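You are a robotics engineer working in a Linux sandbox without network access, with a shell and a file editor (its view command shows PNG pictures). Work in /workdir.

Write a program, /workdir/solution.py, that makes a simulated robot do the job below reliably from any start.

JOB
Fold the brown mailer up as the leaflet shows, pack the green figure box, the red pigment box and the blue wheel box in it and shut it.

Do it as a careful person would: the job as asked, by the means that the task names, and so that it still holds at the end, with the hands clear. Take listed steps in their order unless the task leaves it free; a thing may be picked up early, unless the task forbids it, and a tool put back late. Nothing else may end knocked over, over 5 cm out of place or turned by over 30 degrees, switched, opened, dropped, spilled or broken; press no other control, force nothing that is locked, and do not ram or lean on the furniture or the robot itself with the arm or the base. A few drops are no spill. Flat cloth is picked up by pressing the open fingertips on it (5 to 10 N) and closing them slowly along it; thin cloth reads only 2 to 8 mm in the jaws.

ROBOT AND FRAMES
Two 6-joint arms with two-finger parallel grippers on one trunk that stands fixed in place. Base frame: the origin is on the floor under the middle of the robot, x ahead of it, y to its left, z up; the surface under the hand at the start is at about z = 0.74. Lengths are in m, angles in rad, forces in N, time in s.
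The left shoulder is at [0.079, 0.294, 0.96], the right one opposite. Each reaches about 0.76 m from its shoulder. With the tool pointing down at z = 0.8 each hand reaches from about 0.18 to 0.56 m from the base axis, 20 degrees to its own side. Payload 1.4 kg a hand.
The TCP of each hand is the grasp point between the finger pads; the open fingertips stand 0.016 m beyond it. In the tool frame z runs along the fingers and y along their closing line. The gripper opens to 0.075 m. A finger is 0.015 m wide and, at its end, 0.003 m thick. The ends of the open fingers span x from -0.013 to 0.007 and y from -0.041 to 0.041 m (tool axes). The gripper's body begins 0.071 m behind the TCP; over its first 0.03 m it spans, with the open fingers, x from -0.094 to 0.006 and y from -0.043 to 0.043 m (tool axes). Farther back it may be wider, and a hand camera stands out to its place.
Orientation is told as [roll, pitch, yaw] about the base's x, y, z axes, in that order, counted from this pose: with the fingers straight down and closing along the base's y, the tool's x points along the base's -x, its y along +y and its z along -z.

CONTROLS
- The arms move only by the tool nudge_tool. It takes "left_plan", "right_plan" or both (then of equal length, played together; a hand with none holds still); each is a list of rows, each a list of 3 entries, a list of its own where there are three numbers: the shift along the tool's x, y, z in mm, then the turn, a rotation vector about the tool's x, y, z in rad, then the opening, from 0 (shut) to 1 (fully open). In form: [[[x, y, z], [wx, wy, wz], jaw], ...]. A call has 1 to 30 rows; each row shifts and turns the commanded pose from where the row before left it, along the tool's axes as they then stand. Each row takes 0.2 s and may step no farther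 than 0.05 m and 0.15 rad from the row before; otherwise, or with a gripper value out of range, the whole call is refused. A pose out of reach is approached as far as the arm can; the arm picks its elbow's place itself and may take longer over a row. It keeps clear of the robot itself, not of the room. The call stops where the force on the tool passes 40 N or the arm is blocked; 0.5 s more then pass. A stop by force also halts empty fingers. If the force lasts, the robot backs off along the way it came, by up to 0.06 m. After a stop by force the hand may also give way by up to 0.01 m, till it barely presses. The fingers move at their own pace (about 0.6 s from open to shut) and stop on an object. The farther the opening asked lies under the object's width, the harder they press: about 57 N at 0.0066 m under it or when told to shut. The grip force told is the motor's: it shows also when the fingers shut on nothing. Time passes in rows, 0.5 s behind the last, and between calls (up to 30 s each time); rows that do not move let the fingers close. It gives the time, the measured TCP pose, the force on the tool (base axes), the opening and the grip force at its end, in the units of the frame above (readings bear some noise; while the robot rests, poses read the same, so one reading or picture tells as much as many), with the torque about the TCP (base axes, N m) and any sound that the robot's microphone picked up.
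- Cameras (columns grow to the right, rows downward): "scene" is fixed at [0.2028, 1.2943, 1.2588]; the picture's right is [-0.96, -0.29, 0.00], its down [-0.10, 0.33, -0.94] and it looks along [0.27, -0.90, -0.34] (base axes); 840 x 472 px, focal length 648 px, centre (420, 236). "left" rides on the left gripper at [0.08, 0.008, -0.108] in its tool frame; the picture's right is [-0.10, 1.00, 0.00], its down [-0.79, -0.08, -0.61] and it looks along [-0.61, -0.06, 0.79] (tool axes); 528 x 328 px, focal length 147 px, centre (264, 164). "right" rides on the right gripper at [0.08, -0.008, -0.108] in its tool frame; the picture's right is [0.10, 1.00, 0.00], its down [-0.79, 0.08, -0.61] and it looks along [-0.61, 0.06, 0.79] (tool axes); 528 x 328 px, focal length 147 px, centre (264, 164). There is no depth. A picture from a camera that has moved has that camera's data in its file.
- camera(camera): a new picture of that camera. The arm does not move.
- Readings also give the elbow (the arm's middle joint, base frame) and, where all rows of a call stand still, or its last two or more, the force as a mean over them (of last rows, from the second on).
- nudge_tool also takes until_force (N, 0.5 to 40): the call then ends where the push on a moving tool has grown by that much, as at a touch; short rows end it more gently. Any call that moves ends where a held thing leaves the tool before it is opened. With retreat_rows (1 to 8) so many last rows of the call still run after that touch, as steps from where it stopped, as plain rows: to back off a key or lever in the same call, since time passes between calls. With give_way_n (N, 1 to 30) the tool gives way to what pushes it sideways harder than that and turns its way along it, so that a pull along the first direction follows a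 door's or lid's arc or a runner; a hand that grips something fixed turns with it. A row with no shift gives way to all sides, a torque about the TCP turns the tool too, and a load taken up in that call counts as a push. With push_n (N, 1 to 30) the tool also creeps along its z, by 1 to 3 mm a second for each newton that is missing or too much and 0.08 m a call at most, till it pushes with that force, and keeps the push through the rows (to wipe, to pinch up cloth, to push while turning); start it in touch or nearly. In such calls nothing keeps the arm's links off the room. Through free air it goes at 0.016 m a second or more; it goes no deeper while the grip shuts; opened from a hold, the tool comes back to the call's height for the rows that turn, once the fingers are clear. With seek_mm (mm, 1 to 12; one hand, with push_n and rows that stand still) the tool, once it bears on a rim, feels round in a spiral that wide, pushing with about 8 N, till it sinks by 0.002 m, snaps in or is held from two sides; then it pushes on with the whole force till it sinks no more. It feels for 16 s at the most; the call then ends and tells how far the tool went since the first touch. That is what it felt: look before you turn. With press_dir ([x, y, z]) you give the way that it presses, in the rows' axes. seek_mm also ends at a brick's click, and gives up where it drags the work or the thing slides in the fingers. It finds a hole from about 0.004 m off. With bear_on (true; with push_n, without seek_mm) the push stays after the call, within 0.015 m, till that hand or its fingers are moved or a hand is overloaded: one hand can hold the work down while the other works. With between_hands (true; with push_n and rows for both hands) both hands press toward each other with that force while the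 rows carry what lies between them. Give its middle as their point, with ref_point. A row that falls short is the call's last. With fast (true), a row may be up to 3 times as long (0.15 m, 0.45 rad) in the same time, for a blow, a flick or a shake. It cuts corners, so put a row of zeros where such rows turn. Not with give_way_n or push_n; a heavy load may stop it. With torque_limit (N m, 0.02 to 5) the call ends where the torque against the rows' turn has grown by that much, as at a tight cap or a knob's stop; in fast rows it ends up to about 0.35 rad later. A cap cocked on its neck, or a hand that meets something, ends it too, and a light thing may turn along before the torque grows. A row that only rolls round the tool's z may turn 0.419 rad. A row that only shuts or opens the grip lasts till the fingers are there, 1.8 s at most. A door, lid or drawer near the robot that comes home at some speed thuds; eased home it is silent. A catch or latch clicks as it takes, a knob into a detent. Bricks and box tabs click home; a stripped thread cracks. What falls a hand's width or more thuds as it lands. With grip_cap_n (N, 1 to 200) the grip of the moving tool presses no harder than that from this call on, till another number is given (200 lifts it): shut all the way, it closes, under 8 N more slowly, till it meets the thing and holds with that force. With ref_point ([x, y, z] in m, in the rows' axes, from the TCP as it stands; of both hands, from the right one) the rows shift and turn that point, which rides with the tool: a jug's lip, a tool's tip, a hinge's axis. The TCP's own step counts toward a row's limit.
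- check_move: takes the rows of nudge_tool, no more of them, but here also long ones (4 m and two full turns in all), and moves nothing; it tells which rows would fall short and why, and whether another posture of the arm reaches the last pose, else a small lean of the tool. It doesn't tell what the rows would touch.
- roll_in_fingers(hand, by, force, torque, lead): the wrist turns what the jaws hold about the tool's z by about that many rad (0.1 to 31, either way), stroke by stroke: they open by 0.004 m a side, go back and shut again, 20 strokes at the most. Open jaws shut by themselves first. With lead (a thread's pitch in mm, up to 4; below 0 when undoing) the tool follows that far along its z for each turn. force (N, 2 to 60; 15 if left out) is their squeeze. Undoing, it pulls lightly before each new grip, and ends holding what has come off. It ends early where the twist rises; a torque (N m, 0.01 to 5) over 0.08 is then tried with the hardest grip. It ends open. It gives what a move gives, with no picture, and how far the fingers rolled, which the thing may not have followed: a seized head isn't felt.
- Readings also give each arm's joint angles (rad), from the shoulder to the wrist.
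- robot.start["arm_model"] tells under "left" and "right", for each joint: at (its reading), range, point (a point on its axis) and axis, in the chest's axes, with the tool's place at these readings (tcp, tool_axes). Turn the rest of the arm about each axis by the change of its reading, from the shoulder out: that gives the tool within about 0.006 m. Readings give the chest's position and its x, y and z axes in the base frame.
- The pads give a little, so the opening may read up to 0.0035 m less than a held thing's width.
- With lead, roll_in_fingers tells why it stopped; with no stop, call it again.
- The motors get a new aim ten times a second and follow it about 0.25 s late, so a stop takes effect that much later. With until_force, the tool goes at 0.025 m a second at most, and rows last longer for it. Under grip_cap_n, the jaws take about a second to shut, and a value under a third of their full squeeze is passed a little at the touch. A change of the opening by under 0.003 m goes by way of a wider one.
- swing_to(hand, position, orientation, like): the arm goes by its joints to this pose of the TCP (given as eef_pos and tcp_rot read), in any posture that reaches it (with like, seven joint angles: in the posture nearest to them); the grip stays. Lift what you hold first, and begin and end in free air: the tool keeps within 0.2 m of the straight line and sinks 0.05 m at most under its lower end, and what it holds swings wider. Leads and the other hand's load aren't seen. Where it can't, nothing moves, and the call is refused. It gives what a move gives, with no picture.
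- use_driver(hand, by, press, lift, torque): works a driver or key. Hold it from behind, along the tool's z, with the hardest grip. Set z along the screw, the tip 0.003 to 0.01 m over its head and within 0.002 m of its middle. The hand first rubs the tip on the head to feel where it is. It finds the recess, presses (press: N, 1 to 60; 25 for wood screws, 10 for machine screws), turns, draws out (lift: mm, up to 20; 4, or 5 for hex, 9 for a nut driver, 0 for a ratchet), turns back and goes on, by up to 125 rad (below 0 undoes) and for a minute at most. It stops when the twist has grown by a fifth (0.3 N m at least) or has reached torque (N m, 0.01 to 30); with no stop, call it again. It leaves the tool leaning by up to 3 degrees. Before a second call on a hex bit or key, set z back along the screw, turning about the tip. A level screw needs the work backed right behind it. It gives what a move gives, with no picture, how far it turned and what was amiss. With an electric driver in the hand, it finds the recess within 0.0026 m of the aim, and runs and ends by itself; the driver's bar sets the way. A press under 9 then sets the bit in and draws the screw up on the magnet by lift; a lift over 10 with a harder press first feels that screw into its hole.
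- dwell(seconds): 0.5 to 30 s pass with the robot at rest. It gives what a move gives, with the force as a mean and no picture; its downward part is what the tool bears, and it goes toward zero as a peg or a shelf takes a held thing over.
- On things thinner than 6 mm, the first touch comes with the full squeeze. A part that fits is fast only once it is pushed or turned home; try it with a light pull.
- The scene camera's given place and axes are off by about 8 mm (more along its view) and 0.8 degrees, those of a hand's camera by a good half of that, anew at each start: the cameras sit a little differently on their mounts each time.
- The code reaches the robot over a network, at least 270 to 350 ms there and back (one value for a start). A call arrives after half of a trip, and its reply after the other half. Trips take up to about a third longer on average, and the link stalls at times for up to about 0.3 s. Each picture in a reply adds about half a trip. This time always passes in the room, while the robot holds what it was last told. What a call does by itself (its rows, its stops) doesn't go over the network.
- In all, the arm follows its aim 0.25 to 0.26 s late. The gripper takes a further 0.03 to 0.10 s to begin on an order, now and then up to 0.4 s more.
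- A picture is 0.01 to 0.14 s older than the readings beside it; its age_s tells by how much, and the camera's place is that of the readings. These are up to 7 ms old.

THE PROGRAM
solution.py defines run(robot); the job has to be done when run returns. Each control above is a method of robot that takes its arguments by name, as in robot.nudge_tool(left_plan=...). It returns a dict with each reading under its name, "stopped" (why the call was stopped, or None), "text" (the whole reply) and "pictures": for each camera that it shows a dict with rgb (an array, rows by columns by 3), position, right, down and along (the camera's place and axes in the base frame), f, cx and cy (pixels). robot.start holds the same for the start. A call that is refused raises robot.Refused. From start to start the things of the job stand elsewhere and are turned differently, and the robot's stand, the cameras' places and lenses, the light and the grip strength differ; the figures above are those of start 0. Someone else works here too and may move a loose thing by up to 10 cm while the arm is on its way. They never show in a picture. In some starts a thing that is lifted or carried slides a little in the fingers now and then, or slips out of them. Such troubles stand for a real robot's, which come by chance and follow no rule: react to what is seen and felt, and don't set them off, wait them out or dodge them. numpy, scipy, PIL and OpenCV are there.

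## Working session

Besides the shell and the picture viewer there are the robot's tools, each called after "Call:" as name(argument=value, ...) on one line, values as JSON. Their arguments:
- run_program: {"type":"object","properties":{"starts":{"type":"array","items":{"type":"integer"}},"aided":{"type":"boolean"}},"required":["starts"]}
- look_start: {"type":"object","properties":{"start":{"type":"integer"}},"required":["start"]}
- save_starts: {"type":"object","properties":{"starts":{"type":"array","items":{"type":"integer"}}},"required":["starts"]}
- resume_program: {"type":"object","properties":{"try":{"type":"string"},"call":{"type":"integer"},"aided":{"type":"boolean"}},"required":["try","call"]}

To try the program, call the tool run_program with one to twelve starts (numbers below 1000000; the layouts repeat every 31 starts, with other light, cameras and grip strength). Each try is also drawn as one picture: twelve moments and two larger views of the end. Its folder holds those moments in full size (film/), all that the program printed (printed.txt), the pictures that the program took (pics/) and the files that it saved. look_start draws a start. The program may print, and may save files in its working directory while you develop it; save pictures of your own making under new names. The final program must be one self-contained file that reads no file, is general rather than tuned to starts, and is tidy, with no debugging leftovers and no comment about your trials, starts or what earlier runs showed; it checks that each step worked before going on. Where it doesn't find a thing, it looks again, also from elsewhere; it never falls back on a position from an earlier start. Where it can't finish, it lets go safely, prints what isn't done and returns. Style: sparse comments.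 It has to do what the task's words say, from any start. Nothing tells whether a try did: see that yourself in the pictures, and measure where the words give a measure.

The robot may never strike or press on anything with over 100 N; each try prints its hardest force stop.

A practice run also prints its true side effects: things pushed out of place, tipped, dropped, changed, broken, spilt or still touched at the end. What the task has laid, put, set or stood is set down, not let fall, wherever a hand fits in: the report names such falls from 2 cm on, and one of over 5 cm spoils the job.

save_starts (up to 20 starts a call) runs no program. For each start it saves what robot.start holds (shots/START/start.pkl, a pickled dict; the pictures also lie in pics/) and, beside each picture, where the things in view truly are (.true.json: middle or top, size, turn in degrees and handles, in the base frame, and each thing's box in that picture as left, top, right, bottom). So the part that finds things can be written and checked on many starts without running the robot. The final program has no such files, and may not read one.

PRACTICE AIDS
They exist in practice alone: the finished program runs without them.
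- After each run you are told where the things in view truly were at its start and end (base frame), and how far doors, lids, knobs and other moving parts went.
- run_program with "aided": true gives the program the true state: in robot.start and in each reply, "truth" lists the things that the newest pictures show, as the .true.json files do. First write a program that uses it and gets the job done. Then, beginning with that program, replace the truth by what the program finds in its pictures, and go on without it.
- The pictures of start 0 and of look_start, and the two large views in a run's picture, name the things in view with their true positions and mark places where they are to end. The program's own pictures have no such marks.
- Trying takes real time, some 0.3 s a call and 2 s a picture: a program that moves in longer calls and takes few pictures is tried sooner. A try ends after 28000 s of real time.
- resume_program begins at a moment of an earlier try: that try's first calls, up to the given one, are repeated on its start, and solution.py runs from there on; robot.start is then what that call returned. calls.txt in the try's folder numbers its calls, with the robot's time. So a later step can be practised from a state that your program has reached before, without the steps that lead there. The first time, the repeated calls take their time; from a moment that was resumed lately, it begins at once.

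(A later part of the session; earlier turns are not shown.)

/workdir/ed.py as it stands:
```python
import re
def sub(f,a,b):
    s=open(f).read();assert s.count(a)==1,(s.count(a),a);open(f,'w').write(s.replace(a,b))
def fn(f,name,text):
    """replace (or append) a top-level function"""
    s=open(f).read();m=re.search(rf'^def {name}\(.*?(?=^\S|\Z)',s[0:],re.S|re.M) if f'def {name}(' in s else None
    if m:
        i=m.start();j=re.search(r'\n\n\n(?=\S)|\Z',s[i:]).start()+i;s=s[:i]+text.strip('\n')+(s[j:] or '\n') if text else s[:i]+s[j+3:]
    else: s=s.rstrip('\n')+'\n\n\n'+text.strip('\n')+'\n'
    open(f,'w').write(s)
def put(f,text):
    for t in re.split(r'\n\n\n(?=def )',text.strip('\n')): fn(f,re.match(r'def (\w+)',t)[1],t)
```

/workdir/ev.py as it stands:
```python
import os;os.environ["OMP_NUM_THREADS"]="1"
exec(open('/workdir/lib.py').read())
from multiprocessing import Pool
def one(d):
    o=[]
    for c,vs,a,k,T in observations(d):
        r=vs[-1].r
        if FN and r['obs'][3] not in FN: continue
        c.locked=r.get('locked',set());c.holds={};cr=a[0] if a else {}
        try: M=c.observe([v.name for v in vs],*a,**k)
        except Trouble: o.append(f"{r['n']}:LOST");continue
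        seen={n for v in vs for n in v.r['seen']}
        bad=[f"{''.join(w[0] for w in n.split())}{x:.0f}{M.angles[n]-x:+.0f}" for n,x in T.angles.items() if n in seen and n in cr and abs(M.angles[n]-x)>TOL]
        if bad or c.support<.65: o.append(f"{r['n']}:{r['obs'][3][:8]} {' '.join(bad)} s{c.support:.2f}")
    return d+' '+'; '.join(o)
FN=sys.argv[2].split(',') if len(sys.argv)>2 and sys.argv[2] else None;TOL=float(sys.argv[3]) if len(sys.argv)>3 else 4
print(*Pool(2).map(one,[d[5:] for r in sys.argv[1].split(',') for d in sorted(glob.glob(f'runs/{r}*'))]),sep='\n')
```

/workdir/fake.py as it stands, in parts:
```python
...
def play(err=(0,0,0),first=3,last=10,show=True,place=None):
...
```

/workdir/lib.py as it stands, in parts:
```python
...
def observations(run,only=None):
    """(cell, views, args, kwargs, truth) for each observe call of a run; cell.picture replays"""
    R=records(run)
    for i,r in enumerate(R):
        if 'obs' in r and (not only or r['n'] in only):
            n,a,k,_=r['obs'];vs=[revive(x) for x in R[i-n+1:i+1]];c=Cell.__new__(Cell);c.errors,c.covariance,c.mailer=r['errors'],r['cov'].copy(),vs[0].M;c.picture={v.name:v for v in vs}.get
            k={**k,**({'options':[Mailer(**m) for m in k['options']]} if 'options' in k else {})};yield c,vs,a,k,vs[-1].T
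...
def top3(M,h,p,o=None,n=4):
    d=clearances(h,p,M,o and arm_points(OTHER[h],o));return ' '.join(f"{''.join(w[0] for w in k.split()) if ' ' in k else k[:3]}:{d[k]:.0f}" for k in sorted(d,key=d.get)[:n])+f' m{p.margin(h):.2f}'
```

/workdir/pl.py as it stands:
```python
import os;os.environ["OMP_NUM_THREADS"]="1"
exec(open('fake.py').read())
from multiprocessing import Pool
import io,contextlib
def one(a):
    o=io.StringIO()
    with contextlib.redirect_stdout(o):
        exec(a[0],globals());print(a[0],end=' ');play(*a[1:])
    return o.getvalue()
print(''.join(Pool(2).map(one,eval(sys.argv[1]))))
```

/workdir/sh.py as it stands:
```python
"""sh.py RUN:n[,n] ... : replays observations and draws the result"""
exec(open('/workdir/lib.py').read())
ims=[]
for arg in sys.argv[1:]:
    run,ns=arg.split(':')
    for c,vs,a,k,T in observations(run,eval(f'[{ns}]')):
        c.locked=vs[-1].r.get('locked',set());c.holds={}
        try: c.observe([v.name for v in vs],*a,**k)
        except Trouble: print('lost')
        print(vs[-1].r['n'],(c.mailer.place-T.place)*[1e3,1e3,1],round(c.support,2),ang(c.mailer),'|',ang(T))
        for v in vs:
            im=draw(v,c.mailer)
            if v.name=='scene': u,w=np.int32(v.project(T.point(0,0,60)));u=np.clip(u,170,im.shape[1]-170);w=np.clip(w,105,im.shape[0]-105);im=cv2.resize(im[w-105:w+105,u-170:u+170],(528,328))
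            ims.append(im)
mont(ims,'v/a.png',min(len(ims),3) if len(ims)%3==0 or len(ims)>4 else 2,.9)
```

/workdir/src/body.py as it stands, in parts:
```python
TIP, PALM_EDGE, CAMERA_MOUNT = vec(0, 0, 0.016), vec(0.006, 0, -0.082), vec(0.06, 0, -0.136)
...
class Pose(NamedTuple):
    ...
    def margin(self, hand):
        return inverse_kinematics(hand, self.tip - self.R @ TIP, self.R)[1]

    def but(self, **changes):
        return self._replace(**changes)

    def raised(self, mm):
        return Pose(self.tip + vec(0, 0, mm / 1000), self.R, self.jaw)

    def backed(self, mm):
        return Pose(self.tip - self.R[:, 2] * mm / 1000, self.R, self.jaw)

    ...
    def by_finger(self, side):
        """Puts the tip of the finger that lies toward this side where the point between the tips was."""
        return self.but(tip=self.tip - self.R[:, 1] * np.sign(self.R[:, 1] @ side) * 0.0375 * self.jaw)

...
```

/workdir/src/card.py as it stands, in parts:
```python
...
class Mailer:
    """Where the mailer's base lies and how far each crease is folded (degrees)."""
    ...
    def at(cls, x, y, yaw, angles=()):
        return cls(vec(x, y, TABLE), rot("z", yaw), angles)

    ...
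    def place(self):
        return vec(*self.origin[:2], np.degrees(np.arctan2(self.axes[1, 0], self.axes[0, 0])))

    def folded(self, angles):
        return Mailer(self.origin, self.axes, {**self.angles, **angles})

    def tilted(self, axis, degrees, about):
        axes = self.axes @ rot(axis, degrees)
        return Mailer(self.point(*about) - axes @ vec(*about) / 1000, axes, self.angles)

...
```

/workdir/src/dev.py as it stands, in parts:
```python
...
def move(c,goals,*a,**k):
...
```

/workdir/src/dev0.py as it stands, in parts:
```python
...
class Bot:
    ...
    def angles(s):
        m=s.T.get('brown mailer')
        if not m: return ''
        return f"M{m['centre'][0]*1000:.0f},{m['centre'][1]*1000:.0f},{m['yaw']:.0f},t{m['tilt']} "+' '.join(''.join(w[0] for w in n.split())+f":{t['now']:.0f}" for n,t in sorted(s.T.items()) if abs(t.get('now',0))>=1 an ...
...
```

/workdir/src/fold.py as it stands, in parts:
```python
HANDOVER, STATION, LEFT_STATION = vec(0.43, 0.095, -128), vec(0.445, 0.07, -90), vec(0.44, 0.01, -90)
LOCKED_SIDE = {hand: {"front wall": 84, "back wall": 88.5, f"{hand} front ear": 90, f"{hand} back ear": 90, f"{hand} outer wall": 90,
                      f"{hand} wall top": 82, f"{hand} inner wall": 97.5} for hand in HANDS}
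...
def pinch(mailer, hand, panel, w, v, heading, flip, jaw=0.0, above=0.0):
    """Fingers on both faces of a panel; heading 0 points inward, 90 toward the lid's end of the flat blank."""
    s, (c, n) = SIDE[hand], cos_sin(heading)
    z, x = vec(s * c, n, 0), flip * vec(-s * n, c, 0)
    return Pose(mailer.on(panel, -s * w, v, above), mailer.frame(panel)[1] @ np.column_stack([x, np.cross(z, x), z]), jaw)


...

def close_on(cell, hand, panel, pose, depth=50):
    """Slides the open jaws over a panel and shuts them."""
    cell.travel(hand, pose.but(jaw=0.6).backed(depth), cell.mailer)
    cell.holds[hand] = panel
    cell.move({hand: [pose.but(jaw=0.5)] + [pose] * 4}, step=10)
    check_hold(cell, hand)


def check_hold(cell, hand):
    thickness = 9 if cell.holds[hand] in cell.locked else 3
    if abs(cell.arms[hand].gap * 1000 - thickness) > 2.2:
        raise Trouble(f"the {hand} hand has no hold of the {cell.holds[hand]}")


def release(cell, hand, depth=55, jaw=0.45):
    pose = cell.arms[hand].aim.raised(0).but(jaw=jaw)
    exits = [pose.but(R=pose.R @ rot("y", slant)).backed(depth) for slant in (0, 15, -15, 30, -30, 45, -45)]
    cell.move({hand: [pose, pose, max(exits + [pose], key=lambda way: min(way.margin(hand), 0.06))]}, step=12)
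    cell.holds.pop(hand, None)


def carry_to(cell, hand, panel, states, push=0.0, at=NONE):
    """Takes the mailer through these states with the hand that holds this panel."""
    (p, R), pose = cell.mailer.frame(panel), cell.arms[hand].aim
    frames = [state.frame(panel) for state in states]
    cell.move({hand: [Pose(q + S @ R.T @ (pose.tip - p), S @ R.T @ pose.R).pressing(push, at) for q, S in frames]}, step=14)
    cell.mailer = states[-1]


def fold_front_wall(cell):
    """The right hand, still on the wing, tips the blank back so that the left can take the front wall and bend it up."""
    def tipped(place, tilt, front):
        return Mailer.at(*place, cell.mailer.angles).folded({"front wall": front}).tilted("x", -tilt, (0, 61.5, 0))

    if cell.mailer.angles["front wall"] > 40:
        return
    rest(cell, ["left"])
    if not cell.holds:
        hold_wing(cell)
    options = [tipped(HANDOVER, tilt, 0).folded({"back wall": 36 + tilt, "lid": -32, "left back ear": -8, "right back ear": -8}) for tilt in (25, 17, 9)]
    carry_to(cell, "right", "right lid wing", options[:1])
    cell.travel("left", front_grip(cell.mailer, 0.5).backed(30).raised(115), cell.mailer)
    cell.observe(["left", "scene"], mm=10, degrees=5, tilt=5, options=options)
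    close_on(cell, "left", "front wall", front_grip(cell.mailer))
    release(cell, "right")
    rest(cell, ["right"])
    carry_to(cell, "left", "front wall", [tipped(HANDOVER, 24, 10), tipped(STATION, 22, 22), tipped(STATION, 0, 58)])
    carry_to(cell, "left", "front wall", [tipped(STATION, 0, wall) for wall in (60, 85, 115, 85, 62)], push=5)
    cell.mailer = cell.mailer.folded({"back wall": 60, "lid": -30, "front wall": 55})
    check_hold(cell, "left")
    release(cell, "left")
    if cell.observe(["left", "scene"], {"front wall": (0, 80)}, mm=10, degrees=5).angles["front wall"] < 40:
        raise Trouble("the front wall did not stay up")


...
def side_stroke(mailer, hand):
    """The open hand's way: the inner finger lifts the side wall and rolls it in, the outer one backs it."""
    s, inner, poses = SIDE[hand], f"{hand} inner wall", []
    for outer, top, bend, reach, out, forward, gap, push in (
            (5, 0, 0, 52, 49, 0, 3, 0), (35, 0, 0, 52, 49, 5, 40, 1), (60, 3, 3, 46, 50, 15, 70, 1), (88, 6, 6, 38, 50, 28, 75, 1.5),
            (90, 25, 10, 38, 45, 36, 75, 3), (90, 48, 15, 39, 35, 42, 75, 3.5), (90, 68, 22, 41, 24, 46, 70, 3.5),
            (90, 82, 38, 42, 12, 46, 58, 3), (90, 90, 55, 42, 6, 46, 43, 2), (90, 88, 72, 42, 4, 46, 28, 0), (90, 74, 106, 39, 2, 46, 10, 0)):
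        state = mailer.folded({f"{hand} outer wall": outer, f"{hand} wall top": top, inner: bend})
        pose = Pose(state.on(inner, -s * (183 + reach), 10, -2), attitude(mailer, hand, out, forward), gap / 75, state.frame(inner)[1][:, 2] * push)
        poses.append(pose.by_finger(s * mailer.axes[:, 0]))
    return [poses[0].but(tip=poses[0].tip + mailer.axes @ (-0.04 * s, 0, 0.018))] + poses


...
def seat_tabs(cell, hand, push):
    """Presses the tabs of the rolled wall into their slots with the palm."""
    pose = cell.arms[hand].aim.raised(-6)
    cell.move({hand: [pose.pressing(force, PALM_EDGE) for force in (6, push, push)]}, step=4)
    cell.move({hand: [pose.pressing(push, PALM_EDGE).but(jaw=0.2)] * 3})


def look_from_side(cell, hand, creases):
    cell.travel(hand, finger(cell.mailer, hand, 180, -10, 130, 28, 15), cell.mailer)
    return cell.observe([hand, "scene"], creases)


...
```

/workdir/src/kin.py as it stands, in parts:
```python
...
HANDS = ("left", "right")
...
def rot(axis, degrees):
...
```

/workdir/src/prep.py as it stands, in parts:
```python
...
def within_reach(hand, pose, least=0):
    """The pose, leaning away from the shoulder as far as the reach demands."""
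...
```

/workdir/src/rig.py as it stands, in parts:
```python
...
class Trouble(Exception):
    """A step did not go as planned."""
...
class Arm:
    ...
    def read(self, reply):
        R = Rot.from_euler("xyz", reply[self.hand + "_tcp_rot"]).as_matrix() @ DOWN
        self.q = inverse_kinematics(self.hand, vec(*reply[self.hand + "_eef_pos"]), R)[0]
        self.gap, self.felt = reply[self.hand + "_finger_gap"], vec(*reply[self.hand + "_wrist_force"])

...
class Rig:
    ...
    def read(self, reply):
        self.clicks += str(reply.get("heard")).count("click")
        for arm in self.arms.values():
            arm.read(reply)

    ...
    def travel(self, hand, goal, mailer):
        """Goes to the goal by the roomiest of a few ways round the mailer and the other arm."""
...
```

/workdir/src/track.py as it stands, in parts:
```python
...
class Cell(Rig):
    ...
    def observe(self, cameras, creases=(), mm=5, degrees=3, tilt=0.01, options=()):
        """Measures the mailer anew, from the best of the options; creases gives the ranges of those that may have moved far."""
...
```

```bash
cd /workdir && python - <<'EOF'
from ed import *
f='src/fold.py'
put(f,'''def close_on(cell, hand, panel, pose, depth=50):
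    """Slides the open jaws over a panel and shuts them."""
    cell.travel(hand, way_out(hand, pose.but(jaw=0.6), depth), cell.mailer)
    cell.holds[hand] = panel
    cell.move({hand: [pose.but(jaw=0.5)] + [pose] * 4}, step=10)
    check_hold(cell, hand)


def release(cell, hand, depth=55, jaw=0.45):
    unloaded = cell.arms[hand].aim.raised(0)
    pose = unloaded.but(jaw=jaw)
    cell.move({hand: [unloaded, pose, pose, way_out(hand, pose, depth)]}, step=12)
    cell.holds.pop(hand, None)


def hold_front(cell, hand):
    """Takes the front wall, slides the mailer to the station and stands the wall upright."""
    panel = "front wall"
    mailer = look_from_side(cell, hand, {panel: (30, 80)})
    close_on(cell, hand, panel, pinch(mailer, hand, panel, 65, -104, 62, 1))
    if np.abs((STATION - mailer.place) / (0.008, 0.012, 2.5)).max() > 1:
        carry_to(cell, hand, panel, [Mailer.at(*STATION, mailer.angles)], push=1)
    carry_to(cell, hand, panel, [cell.mailer.folded({panel: 87})], push=6)


def hook_front(cell):
    """Swings the held ear in until the camera's mount rests on the front wall: one hand then keeps both walls up."""
    ear, handle = "left back ear", "right front ear"
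    mailer = look_from_side(cell, "right", {"front wall": (55, 85)})
    close_on(cell, "right", handle, pinch(mailer, "right", handle, 126, -106, 90, -1))
    swivel = STATION[2] - mailer.place[2]
    mailer = mailer.tilted("z", swivel, (-100, 61.5, 0)).folded({"front wall": 88, ear: mailer.angles[ear] - swivel})
    carry_to(cell, "right", handle, [mailer], push=6)
    carry_to(cell, "left", ear, [mailer.folded({"back wall": wall, ear: angle}) for wall, angle in ((82, 100), (84, 120))])
    carry_to(cell, "left", ear, [mailer.folded({"back wall": 91, ear: 121})], 14, 0.65 * CAMERA_MOUNT)
    release(cell, "right")


def roll_side(cell, hand):
    mailer = look_from_side(cell, hand, {f"{hand} outer wall": (10, 60)})
    stroke = side_stroke(mailer, hand)
    cell.travel(hand, stroke[0], mailer)
    cell.mailer = mailer.folded({f"{hand} {panel}": 48 for panel in ("outer wall", "wall top", "inner wall")})
    cell.clicks = 0
    for push, way in ((18, stroke), (21, stroke[-3:]), (24, stroke[-4:]), (24, stroke[-3:])):
        cell.move({hand: [cell.arms[hand].aim.raised(0)] + way + way[-1:]}, step=7)
        if cell.arms[hand].gap < 0.014:
            seat_tabs(cell, hand, push)
        if cell.clicks:
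            cell.mailer = mailer.folded(LOCKED_SIDE[hand])
            cell.locked |= set(LOCKED_SIDE[hand])
            return release(cell, hand, 70)
    raise Trouble(f"the {hand} wall's tabs did not click home")''')
sub(f,'def close_on(','''def way_out(hand, pose, depth):
    """The pose drawn back along the fingers, slanted as far as the reach demands."""
    ways = [pose.but(R=pose.R @ rot("y", slant)).backed(depth) for slant in (0, 10, -10, 20, -20, 32, -32, 45, -45)]
    return max(ways, key=lambda way: min(way.margin(hand), 0.06))


def close_on(''')
sub(f,'''(60, 3, 3, 46, 50, 15, 70, 1), (88, 6, 6, 38, 50, 28, 75, 1.5),
            (90, 25, 10, 38, 45, 36, 75, 3), (90, 48, 15, 39, 35, 42, 75, 3.5), (90, 68, 22, 41, 24, 46, 70, 3.5),
            (90, 82, 38, 42, 12, 46, 58, 3), (90, 90, 55, 42, 6, 46, 43, 2), (90, 88, 72, 42, 4, 46, 28, 0), (90, 74, 106, 39, 2, 46, 10, 0)''','''(60, 3, 3, 47, 50, 15, 70, 1), (88, 6, 6, 42, 50, 28, 75, 1.5),
            (90, 25, 10, 43, 45, 36, 75, 3), (90, 48, 15, 46, 35, 42, 75, 3.5), (90, 68, 22, 50, 24, 46, 75, 3.5),
            (90, 82, 38, 53, 12, 46, 67, 3), (90, 90, 55, 54, 6, 46, 50, 2), (90, 88, 72, 53, 3, 46, 31, 0), (90, 74, 106, 50, 1, 46, 9, 0)''')
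sub(f,'poses.append(pose.by_finger(s * mailer.axes[:, 0]))','poses.append(within_reach(hand, pose).by_finger(s * mailer.axes[:, 0]))')
sub(f,'[poses[0].but(tip=poses[0].tip + mailer.axes @ (-0.04 * s, 0, 0.018))]','[within_reach(hand, poses[0].but(tip=poses[0].tip + mailer.axes @ (-0.04 * s, 0, 0.018)))]')
sub(f,'pose = cell.arms[hand].aim.raised(-6)','pose = cell.arms[hand].aim.raised(3)')
sub(f,'''    if cell.observe(["left", "scene"], {"front wall": (0, 80)}, mm=10, degrees=5).angles''','''    if look_from_side(cell, "left", {"front wall": (0, 80)}).angles''')
EOF
cat > /tmp/t.py <<'EOF'
exec(open('lib.py').read())
for run in ('084_start100','084_start102','082_start102','082_start103'):
    o=[]
    for c,vs,a,k,T in observations(run,range(150,250)):
        if vs[-1].r['obs'][3]!='look_from_si' or T.angles['front wall']>80: continue
        c.locked=set();M=c.observe([v.name for v in vs],{'front wall':(30,85)});o.append(f"{T.angles['front wall']:.0f}{M.angles['front wall']-T.angles['front wall']:+.0f}")
    print(o)
EOF
python /tmp/t.py;  python pl.py "[('',e,5,7) for e in ((0,0,0),(7,11,-2),(7,-11,2))]" 2>&1 | tail -50
```

```text
['71+0', '71+0', '71+0', '69-2']
['74-2', '74-1', '74-0', '73+3']
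['77+1', '77-5']
['75+1', '76+2']
 (0, 0, 0)
  5.hold_back m6(fold_ear~)
  5.hook_front arm-9(carry_to)
  5.roll_side arm-11(roll_side)
  6.rest card3(rest~)
 (7, 11, -2)
  5.hook_front arm-9(carry_to)
  5.roll_side arm-10(roll_side)
  6.rest card3(rest~)
 (7, -11, 2)
  5.hook_front arm-8(carry_to)
  5.roll_side arm-11(roll_side)
  6.rest card3(rest~)
```

```bash
cd /workdir && ./x 'chain(c,tries=3)'
```

```text
(no output)
```

Call:
run_program(starts=[101,104,105], aided=true)

```text
start 101: the program ran to its end; ended at 1005 s after 400 calls; force stops 0; side effects: none; picture: runs/085_start101/film.png
truly, at the start (base frame, m): brown mailer middle [0.443, 0.033, 0.741], turned -21.0 degrees; green figure box middle [0.316, -0.343, 0.748], turned -127.0 degrees; brown mailer inside top [0.445, 0.037, 0.743], turned -21.0 degrees; red pigment box middle [0.397, -0.185, 0.748], turned 73.0 degrees; blue wheel box middle [0.661, -0.191, 0.748], turned 164.0 degrees; brown mailer left outer wall middle [0.312, 0.083, 0.741], turned to 0.0 degrees (shut 90.0, open 0.0); brown mailer left wall top middle [0.275, 0.097, 0.741], turned to 0.0 degrees (shut 90.0, open 0.0); brown mailer left back ear middle [0.358, 0.169, 0.741], turned to 0.0 degrees (shut 90.0, open 0.0); brown mailer left inner wall middle [0.238, 0.111, 0.741], turned to 0.0 degrees (shut 90.0, open 0.0); brown mailer left front ear middle [0.289, -0.012, 0.741], turned to -0.0 degrees (shut 90.0, open 0.0); brown mailer back wall middle [0.478, 0.125, 0.741], turned to -0.0 degrees (shut 90.0, open 0.0); brown mailer front wall middle [0.408, -0.058, 0.741], turned to 0.0 degrees (shut 90.0, open 0.0); brown mailer left lid wing middle [0.401, 0.257, 0.741], turned to 0.0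 degrees (shut 90.0, open 0.0); brown mailer lid middle [0.512, 0.215, 0.741], turned to -0.0 degrees (shut 90.0, open 0.0); brown mailer right outer wall middle [0.574, -0.017, 0.741], turned to 0.0 degrees (shut 90.0, open 0.0); brown mailer right back ear middle [0.597, 0.078, 0.741], turned to 0.0 degrees (shut 90.0, open 0.0)
truly, at the end (base frame, m): brown mailer middle [0.489, 0.072, 0.742], turned -93.0 degrees; green figure box middle [0.316, -0.343, 0.748], turned -127.0 degrees; brown mailer inside top [0.493, 0.072, 0.743], turned -93.0 degrees; red pigment box middle [0.436, -0.324, 0.748], turned 0.0 degrees; blue wheel box middle [0.538, -0.322, 0.748], turned -180.0 degrees; brown mailer left front ear middle [0.414, 0.204, 0.77], turned to 0.7 degrees (shut 90.0, open 0.0); brown mailer right inner wall middle [0.479, -0.101, 0.797], turned to 55.6 degrees (shut 90.0, open 0.0); brown mailer right wall top middle [0.479, -0.105, 0.76], turned to 32.8 degrees (shut 90.0, open 0.0); brown mailer left inner wall middle [0.502, 0.291, 0.742], turned to 0.7 degrees (shut 90.0, open 0.0); brown mailer right front ear middle [0.423, -0.026, 0.786], turned to 85.5 degrees (shut 90.0, open 0.0); brown mailer left wall top middle [0.5, 0.251, 0.742], turned to 0.6 degrees (shut 90.0, open 0.0); brown mailer left outer wall middle [0.497, 0.212, 0.741], turned to -0.0 degrees (shut 90.0, open 0.0); brown mailer left back ear middle [0.549, 0.177, 0.785], turned to 72.5 degrees (shut 90.0, open 0.0); brown mailer right outer wall middle [0.481, -0.067, 0.749], turned to 12.3 degrees (shut 90.0, open 0.0); brown mailer front wall middle [0.406, 0.077, 0.77], turned to 52.9 degrees (shut 90.0, open 0.0); brown mailer right back ear middle [0.536, -0.03, 0.785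], turned to 91.0 degrees (shut 90.0, open 0.0)
truly, parts that move: brown mailer left outer wall turns from 90 (shut) to 0 (open) degrees: 0 at the start, -0.1 to 2.1 on the way, -0 at the end; brown mailer left wall top turns from 90 (shut) to 0 (open) degrees: 0 at the start, 0 to 7.9 on the way, 0.6 at the end; brown mailer left back ear turns from 90 (shut) to 0 (open) degrees: 0 at the start, -8.9 to 123.1 on the way, 72.5 at the end; brown mailer left inner wall turns from 90 (shut) to 0 (open) degrees: 0 at the start, 0 to 1 on the way, 0.7 at the end; brown mailer left front ear turns from 90 (shut) to 0 (open) degrees: -0 at the start, -0 to 1 on the way, 0.7 at the end; brown mailer back wall turns from 90 (shut) to 0 (open) degrees: -0 at the start, -0.1 to 146.9 on the way, 63.4 at the end; brown mailer front wall turns from 90 (shut) to 0 (open) degrees: 0 at the start, 0 to 91.7 on the way, 52.9 at the end; brown mailer left lid wing turns from 90 (shut) to 0 (open) degrees: 0 at the start, 0 to 0.2 on the way, 0.1 at the end

start 104: the program ran to its end; ended at 1100 s after 459 calls; force stops 0; side effects: none; picture: runs/085_start104/film.png
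truly, at the start (base frame, m): brown mailer middle [0.333, 0.123, 0.742], turned -113.0 degrees; green figure box middle [0.302, -0.257, 0.748], turned 114.0 degrees; brown mailer inside top [0.337, 0.121, 0.743], turned -113.0 degrees; red pigment box middle [0.489, -0.37, 0.748], turned -165.0 degrees; blue wheel box middle [0.457, -0.149, 0.748], turned 115.0 degrees; brown mailer right outer wall middle [0.278, -0.005, 0.742], turned to 0.0 degrees (shut 90.0, open 0.0); brown mailer right front ear middle [0.194, 0.044, 0.742], turned to -0.0 degrees (shut 90.0, open 0.0); brown mailer right wall top middle [0.262, -0.042, 0.742], turned to -0.0 degrees (shut 90.0, open 0.0); brown mailer front wall middle [0.244, 0.162, 0.742], turned to -0.0 degrees (shut 90.0, open 0.0); brown mailer right back ear middle [0.371, -0.033, 0.742], turned to -0.0 degrees (shut 90.0, open 0.0); brown mailer right inner wall middle [0.246, -0.078, 0.742], turned to -0.0 degrees (shut 90.0, open 0.0); brown mailer back wall middle [0.423, 0.084, 0.742], turned to -0.0 degrees (shut 90.0, open 0.0); brown mailer left front ear middle [0.296, 0.279, 0.742], turned to -0.0 degrees (shut 90.0, open 0.0); brown mailer left outer wall middle [0.389, 0.251, 0.742], turned to -0.0 degrees (shut 90.0, open 0.0); brown mailer right lid wing middle [0.464, -0.064, 0.742], turned to -0.0 degrees (shut 90.0, open 0.0); brown mailer lid middle [0.512, 0.045, 0.742], turned to -0.0 degrees (shut 90.0, open 0.0)
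truly, at the end (base frame, m): brown mailer middle [0.447, -0.019, 0.741], turned -81.0 degrees; green figure box middle [0.45, -0.032, 0.751], turned -80.0 degrees; brown mailer inside top [0.451, -0.018, 0.743], turned -81.0 degrees; red pigment box middle [0.451, -0.032, 0.767], turned -81.0 degrees; blue wheel box middle [0.454, -0.032, 0.783], turned -79.0 degrees; brown mailer right wall top middle [0.464, -0.118, 0.815], turned to 81.1 degrees (shut 90.0, open 0.0); brown mailer right front ear middle [0.426, -0.124, 0.78], turned to 89.5 degrees (shut 90.0, open 0.0); brown mailer right outer wall middle [0.464, -0.121, 0.778], turned to 89.6 degrees (shut 90.0, open 0.0); brown mailer right inner wall middle [0.463, -0.114, 0.78], turned to 98.3 degrees (shut 90.0, open 0.0); brown mailer left wall top middle [0.431, 0.08, 0.815], turned to 80.3 degrees (shut 90.0, open 0.0); brown mailer right back ear middle [0.501, -0.112, 0.779], turned to 89.5 degrees (shut 90.0, open 0.0); brown mailer front wall middle [0.383, -0.03, 0.778], turned to 83.6 degrees (shut 90.0, open 0.0); brown mailer lid middle [0.457, -0.017, 0.812], turned to 98.4 degrees (shut 90.0, open 0.0); brown mailer tuck flap middle [0.394, -0.028, 0.777], turned to 80.4 degrees (shut 90.0, open 0.0); brown mailer left outer wall middle [0.431, 0.083, 0.778], turned to 89.6 degrees (shut 90.0, open 0.0); brown mailer left front ear middle [0.394, 0.074, 0.78], turned to 89.5 degrees (shut 90.0, open 0.0)
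truly, parts that move: brown mailer right outer wall turns from 90 (shut) to 0 (open) degrees: 0 at the start, 0 to 90.4 on the way, 89.6 at the end; brown mailer right front ear turns from 90 (shut) to 0 (open) degrees: -0 at the start, -0 to 167.5 on the way, 89.5 at the end; brown mailer right wall top turns from 90 (shut) to 0 (open) degrees: -0 at the start, -0.1 to 83.2 on the way, 81.1 at the end; brown mailer front wall turns from 90 (shut) to 0 (open) degrees: -0 at the start, -0 to 87.6 on the way, 83.6 at the end; brown mailer right back ear turns from 90 (shut) to 0 (open) degrees: -0 at the start, -31 to 165.7 on the way, 89.5 at the end; brown mailer right inner wall turns from 90 (shut) to 0 (open) degrees: -0 at the start, -0 to 113.9 on the way, 98.3 at the end; brown mailer back wall turns from 90 (shut) to 0 (open) degrees: -0 at the start, -0 to 149.1 on the way, 83.8 at the end; brown mailer left front ear turns from 90 (shut) to 0 (open) degrees: -0 at the start, -0 to 169.7 on the way, 89.5 at the end

start 105: the program ran to its end; ended at 871 s after 360 calls; force stops 0; side effects: none; picture: runs/085_start105/film.png
truly, at the start (base frame, m): brown mailer middle [0.484, 0.221, 0.741], turned 61.0 degrees; green figure box middle [0.332, -0.22, 0.748], turned 78.0 degrees; brown mailer inside top [0.481, 0.223, 0.743], turned 61.0 degrees; red pigment box middle [0.32, -0.04, 0.748], turned 157.0 degrees; blue wheel box middle [0.544, -0.147, 0.748], turned 93.0 degrees; brown mailer left back ear middle [0.338, 0.156, 0.741], turned to 0.0 degrees (shut 90.0, open 0.0); brown mailer left inner wall middle [0.378, 0.029, 0.741], turned to 0.0 degrees (shut 90.0, open 0.0); brown mailer left lid wing middle [0.256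, 0.211, 0.741], turned to 0.0 degrees (shut 90.0, open 0.0); brown mailer left outer wall middle [0.417, 0.099, 0.741], turned to 0.0 degrees (shut 90.0, open 0.0); brown mailer left wall top middle [0.397, 0.064, 0.741], turned to 0.0 degrees (shut 90.0, open 0.0); brown mailer back wall middle [0.398, 0.269, 0.741], turned to -0.0 degrees (shut 90.0, open 0.0); brown mailer lid middle [0.314, 0.315, 0.741], turned to -0.0 degrees (shut 90.0, open 0.0); brown mailer tuck flap middle [0.233, 0.36, 0.741], turned to -0.0 degrees (shut 90.0, open 0.0); brown mailer left front ear middle [0.507, 0.063, 0.741], turned to -0.0 degrees (shut 90.0, open 0.0); brown mailer front wall middle [0.57, 0.174, 0.741], turned to 0.0 degrees (shut 90.0, open 0.0); brown mailer right lid wing middle [0.372, 0.42, 0.741], turned to 0.0 degrees (shut 90.0, open 0.0)
truly, at the end (base frame, m): brown mailer middle [0.456, 0.075, 0.742], turned -87.0 degrees; green figure box middle [0.316, -0.322, 0.748], turned 1.0 degrees; brown mailer inside top [0.46, 0.076, 0.743], turned -87.0 degrees; red pigment box middle [0.516, -0.32, 0.748], turned -179.0 degrees; blue wheel box middle [0.419, -0.321, 0.748], turned -179.0 degrees; brown mailer left front ear middle [0.367, 0.198, 0.77], turned to 0.2 degrees (shut 90.0, open 0.0); brown mailer left inner wall middle [0.444, 0.294, 0.742], turned to 0.0 degrees (shut 90.0, open 0.0); brown mailer left wall top middle [0.446, 0.255, 0.742], turned to 0.3 degrees (shut 90.0, open 0.0); brown mailer right front ear middle [0.401, -0.028, 0.787], turned to 89.9 degrees (shut 90.0, open 0.0); brown mailer right inner wall middle [0.467, -0.143, 0.742], turned to -0.0 degrees (shut 90.0, open 0.0); brown mailer left outer wall middle [0.448, 0.215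, 0.742], turned to 0.2 degrees (shut 90.0, open 0.0); brown mailer left back ear middle [0.514, 0.202, 0.779], turned to 31.8 degrees (shut 90.0, open 0.0); brown mailer right wall top middle [0.465, -0.104, 0.742], turned to 0.1 degrees (shut 90.0, open 0.0); brown mailer left lid wing middle [0.594, 0.202, 0.84], turned to 0.6 degrees (shut 90.0, open 0.0); brown mailer right outer wall middle [0.463, -0.064, 0.742], turned to -0.2 degrees (shut 90.0, open 0.0); brown mailer front wall middle [0.373, 0.071, 0.771], turned to 53.2 degrees (shut 90.0, open 0.0)
truly, parts that move: brown mailer left back ear turns from 90 (shut) to 0 (open) degrees: 0 at the start, -11.4 to 31.8 on the way, 31.8 at the end; brown mailer left inner wall turns from 90 (shut) to 0 (open) degrees: 0 at the start, 0 to 0.3 on the way, 0 at the end; brown mailer left lid wing turns from 90 (shut) to 0 (open) degrees: 0 at the start, 0 to 0.9 on the way, 0.6 at the end; brown mailer left outer wall turns from 90 (shut) to 0 (open) degrees: 0 at the start, 0 to 0.9 on the way, 0.2 at the end; brown mailer left wall top turns from 90 (shut) to 0 (open) degrees: 0 at the start, -0.3 to 0.6 on the way, 0.3 at the end; brown mailer back wall turns from 90 (shut) to 0 (open) degrees: -0 at the start, -0.1 to 148 on the way, 62.4 at the end; brown mailer lid turns from 90 (shut) to 0 (open) degrees: -0 at the start, -59 to 0.1 on the way, -28.2 at the end; brown mailer tuck flap turns from 90 (shut) to 0 (open) degrees: -0 at the start, -0 to 0.3 on the way, 0.2 at the end
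```

```bash
cd /workdir && ./sm | grep -vE '^[0-3] '
```

```text
# runs/085_start101
4 462,69,-90 fw:53 bw:59 lbe:-9 rbe:-9
 TXT stopped in row 11 (right hand): the held thing left the tool; the commanded pose is now the measured one
TROUBLE 271 the right wall's tabs did not click home roll_side
t 480,66,-83 fw:82 bw:91 lbe:114 rfe:90 rbe:90 row:90 rwt:72 riw:101
TROUBLE 327 the right hand has no hold of the right front ear hook_front close_on check_hold
t 485,88,-86 fw:74 bw:88 lbe:101 rfe:98 rlw:4 row:24 rwt:42 riw:70
TROUBLE 396 the right wall's tabs did not click home roll_side
t 467,73,-87 fw:88 bw:92 lbe:118 rfe:88 row:0 rwt:52 riw:104
5 489,72,-93 fw:53 bw:63 lbe:72 row:12 rwt:33 riw:56
FAILED
# runs/085_start104
4 453,57,-92 fw:53 bw:63 l:-28 lbe:-12 rbe:-11
 TXT heard: click, click
5 464,54,-87 fw:86 bw:91 lbe:116 rfe:90 rbe:90 row:90 rwt:83 riw:96
 TXT stopped in row 23 (left hand): the held thing left the tool; the commanded pose is now the measured one
 TXT heard: click, click
6 444,-2,-92 lfe:90 lbe:90 low:90 lwt:81 liw:98 rlw:4
7 419,-24,-112
8 412,-9,-92 l:-1 tf:51 llw:88 rlw:88
TROUBLE 415 the lid did not stay shut
t 456,-18,-83 bw:84 l:50 tf:68
9 447,-19,-81 l:98 tf:80
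# runs/085_start105
4 443,79,-89 fw:53 bw:59 l:-28 lbe:-11 rbe:-6
TROUBLE 273 the left back ear does not stay folded hold_back fold_ear
t 441,80,-90 fw:86 bw:65 lbe:31 rfe:92 rbe:-10
TROUBLE 314 the left back ear does not stay folded hold_back fold_ear
t 450,79,-87
TROUBLE 356 the left back ear does not stay folded hold_back fold_ear
t 447,77,-89
5 456,75,-87 fw:53
FAILED
```

```bash
cd /workdir && awk '/^== 9 /,/^== 10/' runs/085_start104/log.txt | cut -c1-150; awk '/^== fold_earlb /,/TROUBLE/' runs/085_start105/log.txt | head -4; awk '/^== raise_sider /,/TROUBLE/' runs/085_start101/log.txt | cut -c1-150; python - <<'EOF'
import cv2
im=cv2.imread('runs/085_start104/film.png');print(im.shape);h=im.shape[0];cv2.imwrite('v/a.png',cv2.resize(im[int(h*.6):],None,fx=.7,fy=.7))
EOF
```

```text
== 9 390 t949.7
 est-true -1.7,8.2,1.4 s0.74
shut_lid R1,-53,153 e1,3,2 F-0,1,2 l:46 tf:64
shut_lid L0,54,89 e0,3,-2 F1,7,2 bw:91 l:43 tf:69 M:407,-9,-92,0 GRE:401,-21,751,-91,0 RED:400,-21,767,-93,0 BLU:401,-21,783,-91,0
steer R0,-59,139 e0,-8,-5 F2,-3,3 l:48 tf:75
steer R0,-51,134 e0,-5,-3 F1,-4,2 rwt:81 tf:97
steer R-2,-33,144 e-2,7,12 F2,-3,4 l:36 tf:116
steer R-2,-45,125 e-2,-4,-3 F0,-3,4 l:48
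steer R-2,-49,117 e-2,-4,-3 F0,-3,4 l:52
steer R-2,-51,111 e-2,-2,0 F-2,-4,2 l:55
steer R-1,-52,101 e-1,-0,0 F-1,-3,2 l:59 tf:118
steer R2,-54,91 e2,2,-0 F-1,-3,2 
steer R3,-57,84 e3,2,-2 F0,-2,2 l:61 tf:114
steer R3,-57,84 e3,2,-3 F-1,-3,1 
shut_lid L1,54,87 e1,7,2 F1,4,4 R0,-69,115 e0,-2,-1 F0,-2,0 l:49 tf:91
shut_lid R4,-76,73 e4,-48,-8 F-0,-7,13 bw:83 l:84 tf:57 M:415,-12,-86,0 GRE:415,-25,751,-86,0 RED:415,-25,767,-87,0 BLU:417,-25,783,-85,0
lift_off L-3,47,122 e-3,0,-4 F-0,0,-0 
lift_off R-4,-31,121 e-4,-3,1 F-1,0,-1 l:65 tf:68 M:453,-10,-86,0 GRE:451,-23,751,-85,0 RED:451,-23,767,-87,0 BLU:454,-23,783,-85,0
shut_lid L-299,-53,241 e2,0,1 F0,1,-1 l:62
look_at_lid R191,-1,173 e1,-1,-2 F0,1,0 l:50 M:456,-18,-83,0 GRE:455,-31,751,-82,0 RED:455,-31,767,-83,0 BLU:458,-31,783,-81,0
 est-true 0.9,10.1,1.8 l-7 tf+7 s0.65
TROUBLE 415 the lid did not stay shut
## t 456,-18,-83 bw:84 l:50 tf:68
release L-334,-65,296 e-0,-2,-0 F-1,1,0 
release R209,-103,214 e0,-1,-1 F0,1,-0 
== take_stock 419 t1014.8
 est-true -0.7,12.9,1.9 l-6 tf+7 s0.67
 est-true 2.5,11.1,1.5 l-6 tf+6 s0.70
 est-true 3.3,11.8,1.9 l-6 s0.62
 est-true 3.7,11.9,2.0 l-6 s0.63
shut_lid R3,-62,141 e3,-7,-10 F0,-1,1 tf:71
shut_lid L-0,49,85 e-0,-2,-6 F-0,3,3 l:56 M:442,-19,-82,0 GRE:444,-32,751,-82,0 RED:444,-32,767,-83,0 BLU:447,-32,783,-80,0
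steer R0,-57,140 e0,-6,-5 F2,-5,3 tf:87 M:442,-19,-82,2 GRE:444,-32,753,-82,2 RED:445,-32,769,-83,2 BLU:448,-32,785,-80,2
steer R-2,-34,150 e-2,12,13 F2,-4,3 tf:92 M:443,-19,-82,10 GRE:446,-32,761,-82,10 RED:450,-31,777,-83,10 BLU:455,-31,792,-80,10
steer R-2,-51,123 e-2,-11,-9 F2,-4,3 l:73
steer R-0,-40,130 e-0,2,2 F1,-5,3 M:444,-18,-82,14 GRE:448,-31,765,-82,14 RED:453,-30,780,-83,14 BLU:459,-30,795,-80,14
steer R-1,-40,130 e-1,5,9 F1,-4,2 
steer R-1,-61,99 e-1,-13,-12 F-0,-3,2 l:84 M:443,-18,-82,7 GRE:446,-31,758,-82,7 RED:449,-30,774,-83,7 BLU:454,-31,790,-80,7
steer R-1,-48,107 e-1,4,6 F-0,-3,0 l:86 tf:89 M:445,-18,-82,16 GRE:450,-31,767,-82,16 RED:455,-30,782,-83,16 BLU:462,-29,797,-80,16
steer R-1,-53,94 e-1,2,3 F-1,-4,2 l:91 tf:87 M:445,-18,-82,14 GRE:449,-31,766,-82,14 RED:454,-30,781,-83,14 BLU:461,-30,796,-80,14
steer R2,-61,81 e2,-2,-5 F-1,-3,1 M:448,-19,-81,7 GRE:451,-32,758,-80,7 RED:454,-31,774,-82,7 BLU:459,-31,789,-79,7
steer R2,-62,80 e2,-3,-6 F-0,-3,-1 
shut_lid L1,32,79 e1,-15,-6 F0,3,6 R0,-67,117 e0,0,1 F-1,-0,-2 l:98 tf:80 M:447,-19,-81,0 GRE:450,-32,751,-80,0 RED:451,-32,767,-81,0 BLU:454,-32,783,
shut_lid R6,-36,74 e6,-8,-7 F3,-0,12 
lift_off L1,45,124 e1,-2,-1 F1,1,-0 
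lift_off R-1,-29,120 e-1,-1,-1 F-0,1,-0 
 est-true 4.1,11.0,2.8 l-5 tf+9 s0.66
## 9 447,-19,-81 l:98 tf:80
== 10 459 t1099.5
== fold_earlb 254 t597.8
 est-true -1.3,-8.3,-1.1 s0.92
fold_ear L-115,-11,90 e-0,-0,-1 F-0,1,0 lbe:30 bw:65
 est-true -0.3,-7.9,-0.7 s0.95
== raise_sider 233 t547.9
 est-true -13.9,0.7,-0.6 s0.89
carry_to L-106,55,40 e-1,9,15 F1,-1,9 g2.2 low:2 lwt:8 lbe:91 fw:64 M:480,65,-85,11
raise_side R229,11,-40 e0,1,2 F1,1,-1 g29 row:7 rwt:4 riw:3 M:482,65,-84,11
raise_side L-91,55,27 e1,8,4 F2,1,10 g2.1 lwt:1 row:25 rwt:9 riw:9 M:484,62,-83,0
raise_side R275,10,32 e-1,0,4 F-0,-1,-0 g3.6 rwt:1 riw:1
look_from_si R181,-10,131 e1,-0,1 F0,0,0 row:33
 est-true -17.6,1.6,-0.9 s0.88
== hook_front 244 t570.4
 est-true -14.7,-0.0,-0.8 s0.90
close_on R100,-60,54 e0,-1,1 F0,-0,-0 g2.1 
carry_to R94,-48,50 e8,13,4 F4,-1,5 g2.2 lbe:93 fw:86 rfe:85 M:480,64,-84,0
carry_to L-94,46,29 e-6,2,4 F-3,-1,0 g2.1 lbe:113 bw:84 M:478,65,-84,0
carry_to L-92,44,27 e-4,3,4 F1,-1,12 g2.1 lbe:115 bw:92
release R101,-39,102 e2,-0,0 F0,-2,-1 g34 fw:82
== roll_sider 253 t590.3
 est-true -14.1,1.5,-0.1 s0.89
roll_side R101,15,32 e2,5,5 F-1,1,-0 g8.8 row:90 rfe:90 rlw:10 rwt:61 riw:119
seat_tabs R96,15,32 e-3,5,3 F-1,3,11 g9.2 
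seat_tabs R95,15,32 e-5,5,3 F-2,3,12 g15 riw:111
roll_side R98,13,31 e-1,3,5 F1,-1,0 g13 rwt:58 riw:117
seat_tabs R96,14,31 e-3,4,2 F-2,2,15 g9.3 rwt:64
seat_tabs R94,14,31 e-5,4,2 F-3,3,14 g15 rwt:66 riw:107
roll_side R102,7,29 e3,-3,3 F0,0,0 g9.2 rwt:62 riw:118
 TXT stopped in row 11 (right hand): the held thing left the tool; the commanded pose is now the measured one
seat_tabs L-91,48,27 e-5,6,4 F-1,1,8 g2.1 R96,8,25 e-3,-2,-4 F0,-3,26 g9.3 rwt:68 riw:112 M:480,65,-83,0
seat_tabs R96,8,25 e-3,-2,-4 F0,-3,26 g9.3 
seat_tabs R94,9,26 e-5,-1,-3 F-1,-1,26 g15 rwt:72 riw:101
roll_side R99,10,29 e-0,0,3 F1,-1,1 g10 rwt:69 riw:110
seat_tabs R95,10,28 e-4,0,-1 F-2,2,20 g9.5 
seat_tabs R93,11,28 e-6,1,-1 F-2,0,20 g16 rwt:72 riw:101
TROUBLE 271 the right wall's tabs did not click home roll_side
(1000, 1280, 3)
```

View /workdir/v/a.png

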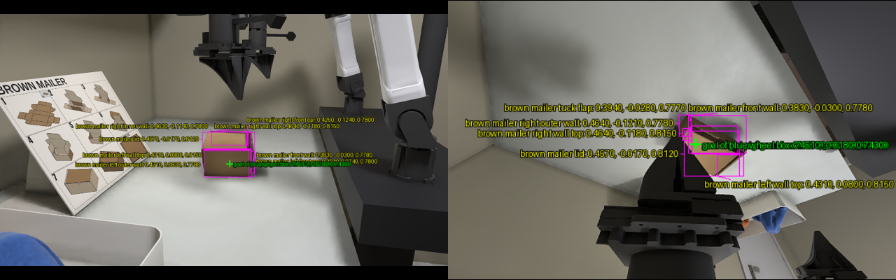

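```bash
cd /workdir && ./x 'fold_ear(c,"left","back",120,10)' -r 085_start105:fold_earlb -s fold_ear; cat > /tmp/t.py <<'EOF'
exec(open('fake.py').read())
c=play(last=6,show=False);L=c.arms['left'].aim
M=c.mailer.folded({'right outer wall':50,'right wall top':47,'right inner wall':58})
for spot in ((65,-104,62,1),(70,-112,52,1),(66,-112,45,1),(76,-112,62,1),(62,-114,35,1)):
    print(spot,[top3(M.folded({'front wall':a}),'right',pinch(M.folded({'front wall':a}),'right','front wall',*spot,j),L,4) for a,j in((72,.45),(90,0))])
for h in HANDS:
  for spot in ((65,-104,62,1),(70,-112,52,1),(66,-112,45,1)):
    N=Mailer.at(.44,.07,-95,{'front wall':52});p=pinch(N,h,'front wall',*spot,.5);print(h,spot,top3(N,h,p,None,2),round(p.backed(50).margin(h),2))
EOF
python /tmp/t.py
```

```text
resume 085_start105 254
(65, -104, 62, 1) ['oa:-10 riw:4 rfe:13 fw:17 m0.95', 'oa:-19 fw:0 riw:0 rfe:12 m1.09']
(70, -112, 52, 1) ['riw:3 rfe:7 oa:9 fw:17 m0.81', 'oa:-4 fw:0 riw:0 rfe:6 m1.00']
(66, -112, 45, 1) ['riw:1 rfe:5 fw:17 oa:17 m0.74', 'fw:0 riw:2 oa:4 rfe:5 m0.90']
(76, -112, 62, 1) ['oa:-2 riw:5 rfe:7 fw:17 m0.92', 'oa:-13 fw:0 riw:2 rfe:7 m1.07']
(62, -114, 35, 1) ['riw:2 rfe:5 fw:17 oa:25 m0.67', 'fw:0 riw:2 rfe:4 oa:18 m0.74']
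left (65, -104, 62, 1) fw:19 tab:20 m0.24 0.14
left (70, -112, 52, 1) fw:19 lfe:19 m0.20 0.13
left (66, -112, 45, 1) fw:19 lfe:19 m0.21 0.16
right (65, -104, 62, 1) fw:19 tab:20 m0.70 0.58
right (70, -112, 52, 1) fw:19 rfe:19 m0.54 0.39
right (66, -112, 45, 1) fw:19 rfe:19 m0.48 0.31
```

Call:
resume_program(try="085_start105", call=254, aided=true)

```text
start 105: the program ran to its end; ended at 633 s after 22 calls; force stops 0; side effects: mailer front is still touched; picture: runs/086_start105/film.png
truly, at the start (base frame, m): brown mailer middle [0.484, 0.221, 0.741], turned 61.0 degrees; green figure box middle [0.332, -0.22, 0.748], turned 78.0 degrees; brown mailer inside top [0.481, 0.223, 0.743], turned 61.0 degrees; red pigment box middle [0.32, -0.04, 0.748], turned 157.0 degrees; blue wheel box middle [0.544, -0.147, 0.748], turned 93.0 degrees; brown mailer left back ear middle [0.338, 0.156, 0.741], turned to 0.0 degrees (shut 90.0, open 0.0); brown mailer left inner wall middle [0.378, 0.029, 0.741], turned to 0.0 degrees (shut 90.0, open 0.0); brown mailer left lid wing middle [0.256, 0.211, 0.741], turned to 0.0 degrees (shut 90.0, open 0.0); brown mailer left outer wall middle [0.417, 0.099, 0.741], turned to 0.0 degrees (shut 90.0, open 0.0); brown mailer left wall top middle [0.397, 0.064, 0.741], turned to 0.0 degrees (shut 90.0, open 0.0); brown mailer back wall middle [0.398, 0.269, 0.741], turned to -0.0 degrees (shut 90.0, open 0.0); brown mailer lid middle [0.314, 0.315, 0.741], turned to -0.0 degrees (shut 90.0, open 0.0); brown mailer tuck flap middle [0.233, 0.36, 0.741], turned to -0.0 degrees (shut 90.0, open 0.0); brown mailer left front ear middle [0.507, 0.063, 0.741], turned to -0.0 degrees (shut 90.0, open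 0.0); brown mailer front wall middle [0.57, 0.174, 0.741], turned to 0.0 degrees (shut 90.0, open 0.0); brown mailer right lid wing middle [0.372, 0.42, 0.741], turned to 0.0 degrees (shut 90.0, open 0.0)
truly, at the end (base frame, m): brown mailer middle [0.441, 0.08, 0.742], turned -90.0 degrees; green figure box middle [0.316, -0.322, 0.748], turned 1.0 degrees; brown mailer inside top [0.445, 0.08, 0.743], turned -90.0 degrees; red pigment box middle [0.516, -0.32, 0.748], turned -179.0 degrees; blue wheel box middle [0.419, -0.321, 0.748], turned -179.0 degrees; brown mailer right front ear middle [0.406, -0.02, 0.778], turned to 91.9 degrees (shut 90.0, open 0.0); brown mailer front wall middle [0.377, 0.079, 0.778], turned to 86.6 degrees (shut 90.0, open 0.0); brown mailer right outer wall middle [0.442, -0.06, 0.742], turned to 0.1 degrees (shut 90.0, open 0.0); brown mailer left front ear middle [0.376, 0.207, 0.777], turned to 0.2 degrees (shut 90.0, open 0.0); brown mailer left wall top middle [0.439, 0.26, 0.742], turned to 0.4 degrees (shut 90.0, open 0.0); brown mailer left back ear middle [0.499, 0.202, 0.781], turned to 38.7 degrees (shut 90.0, open 0.0); brown mailer left inner wall middle [0.439, 0.299, 0.742], turned to 0.1 degrees (shut 90.0, open 0.0); brown mailer left outer wall middle [0.44, 0.22, 0.742], turned to 0.2 degrees (shut 90.0, open 0.0); brown mailer right back ear middle [0.523, -0.047, 0.772], turned to -12.3 degrees (shut 90.0, open 0.0); brown mailer back wall middle [0.517, 0.08, 0.775], turned to 66.4 degrees (shut 90.0, open 0.0); brown mailer right inner wall middle [0.443, -0.139, 0.742], turned to -0.0 degrees (shut 90.0, open 0.0)
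truly, parts that move: brown mailer left back ear turns from 90 (shut) to 0 (open) degrees: 0 at the start, -11.4 to 75.7 on the way, 38.7 at the end; brown mailer left inner wall turns from 90 (shut) to 0 (open) degrees: 0 at the start, 0 to 0.3 on the way, 0.1 at the end; brown mailer left lid wing turns from 90 (shut) to 0 (open) degrees: 0 at the start, 0 to 0.9 on the way, 0.7 at the end; brown mailer left outer wall turns from 90 (shut) to 0 (open) degrees: 0 at the start, 0 to 0.9 on the way, 0.2 at the end; brown mailer left wall top turns from 90 (shut) to 0 (open) degrees: 0 at the start, -0.3 to 0.6 on the way, 0.4 at the end; brown mailer back wall turns from 90 (shut) to 0 (open) degrees: -0 at the start, -0.1 to 148 on the way, 66.4 at the end; brown mailer lid turns from 90 (shut) to 0 (open) degrees: -0 at the start, -59 to 0.1 on the way, -28.2 at the end; brown mailer tuck flap turns from 90 (shut) to 0 (open) degrees: -0 at the start, -0 to 0.3 on the way, 0.2 at the end
```

```bash
cd /workdir && ./lg 22 | cut -c1-120; grep -c drag runs/085_start105/log.txt; grep est-true runs/085_start105/log.txt | head -9 | tr '\n' ';'
```

```text
# runs/086_start105
start lbe:-10 bw:60 l:-28 fw:86 rlw:10 rbe:-10 rfe:92 M:441,79,-90,0 GRE:316,-322,748,1,0 RED:516,-320,748,-179,0 BLU:41
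== fold_earlb 254 t597.8
 est-true -1.2,-8.0,-1.1 s0.92
fold_ear L-174,111,6 e-1,1,-1 F1,-2,0 
fold_ear L-144,102,12 e-1,2,-2 F0,-1,1 
fold_ear L-144,92,15 e-2,1,-4 F-2,2,-1 lbe:-3
fold_ear L-146,81,22 e-2,0,-5 F-0,-1,1 lbe:8
fold_ear L-145,70,30 e-1,2,-4 F-1,2,-1 lbe:23
fold_ear L-143,57,35 e-2,3,-4 F1,2,-1 lbe:33
fold_ear L-139,45,38 e-2,4,-2 F-1,2,-1 lbe:45 rbe:-12
fold_ear L-133,34,41 e-2,3,-1 F-1,1,-1 lbe:57 bw:70
fold_ear L-124,24,43 e-1,-1,-2 F-1,0,-1 lbe:65
fold_ear L-113,20,47 e-0,-1,-2 F-1,1,-2 lbe:76 bw:68
fold_ear L-99,17,50 e3,-2,-1 F-1,-0,-1 lbe:39
fold_ear L-88,22,54 e4,3,3 F-1,-1,-0 
fold_ear L-77,28,56 e5,6,4 F1,1,-1 
fold_ear L-81,25,52 e1,2,1 F0,0,-1 
fold_ear L-116,-9,91 e-1,2,0 F-1,1,-1 
 est-true -0.5,-7.1,-0.6 s0.92
== end 276 t632.2
38
 est-true 0.0,-9.3,-0.9 s0.89; est-true 0.2,-8.5,-0.7 s0.74; est-true 3.6,-8.9,-1.1 s0.81; est-true -0.9,-9.4,-1.2 s0.90; est-true -0.8,-9.5,-1.2 s0.90; est-true -1.5,-6.7,-1.2 s0.91; est-true -1.2,-6.6,-0.9 rbe-5 s0.92; est-true -1.1,-6.5,-1.0 s0.92; est-true -1.3,-8.3,-1.1 s0.92;
```

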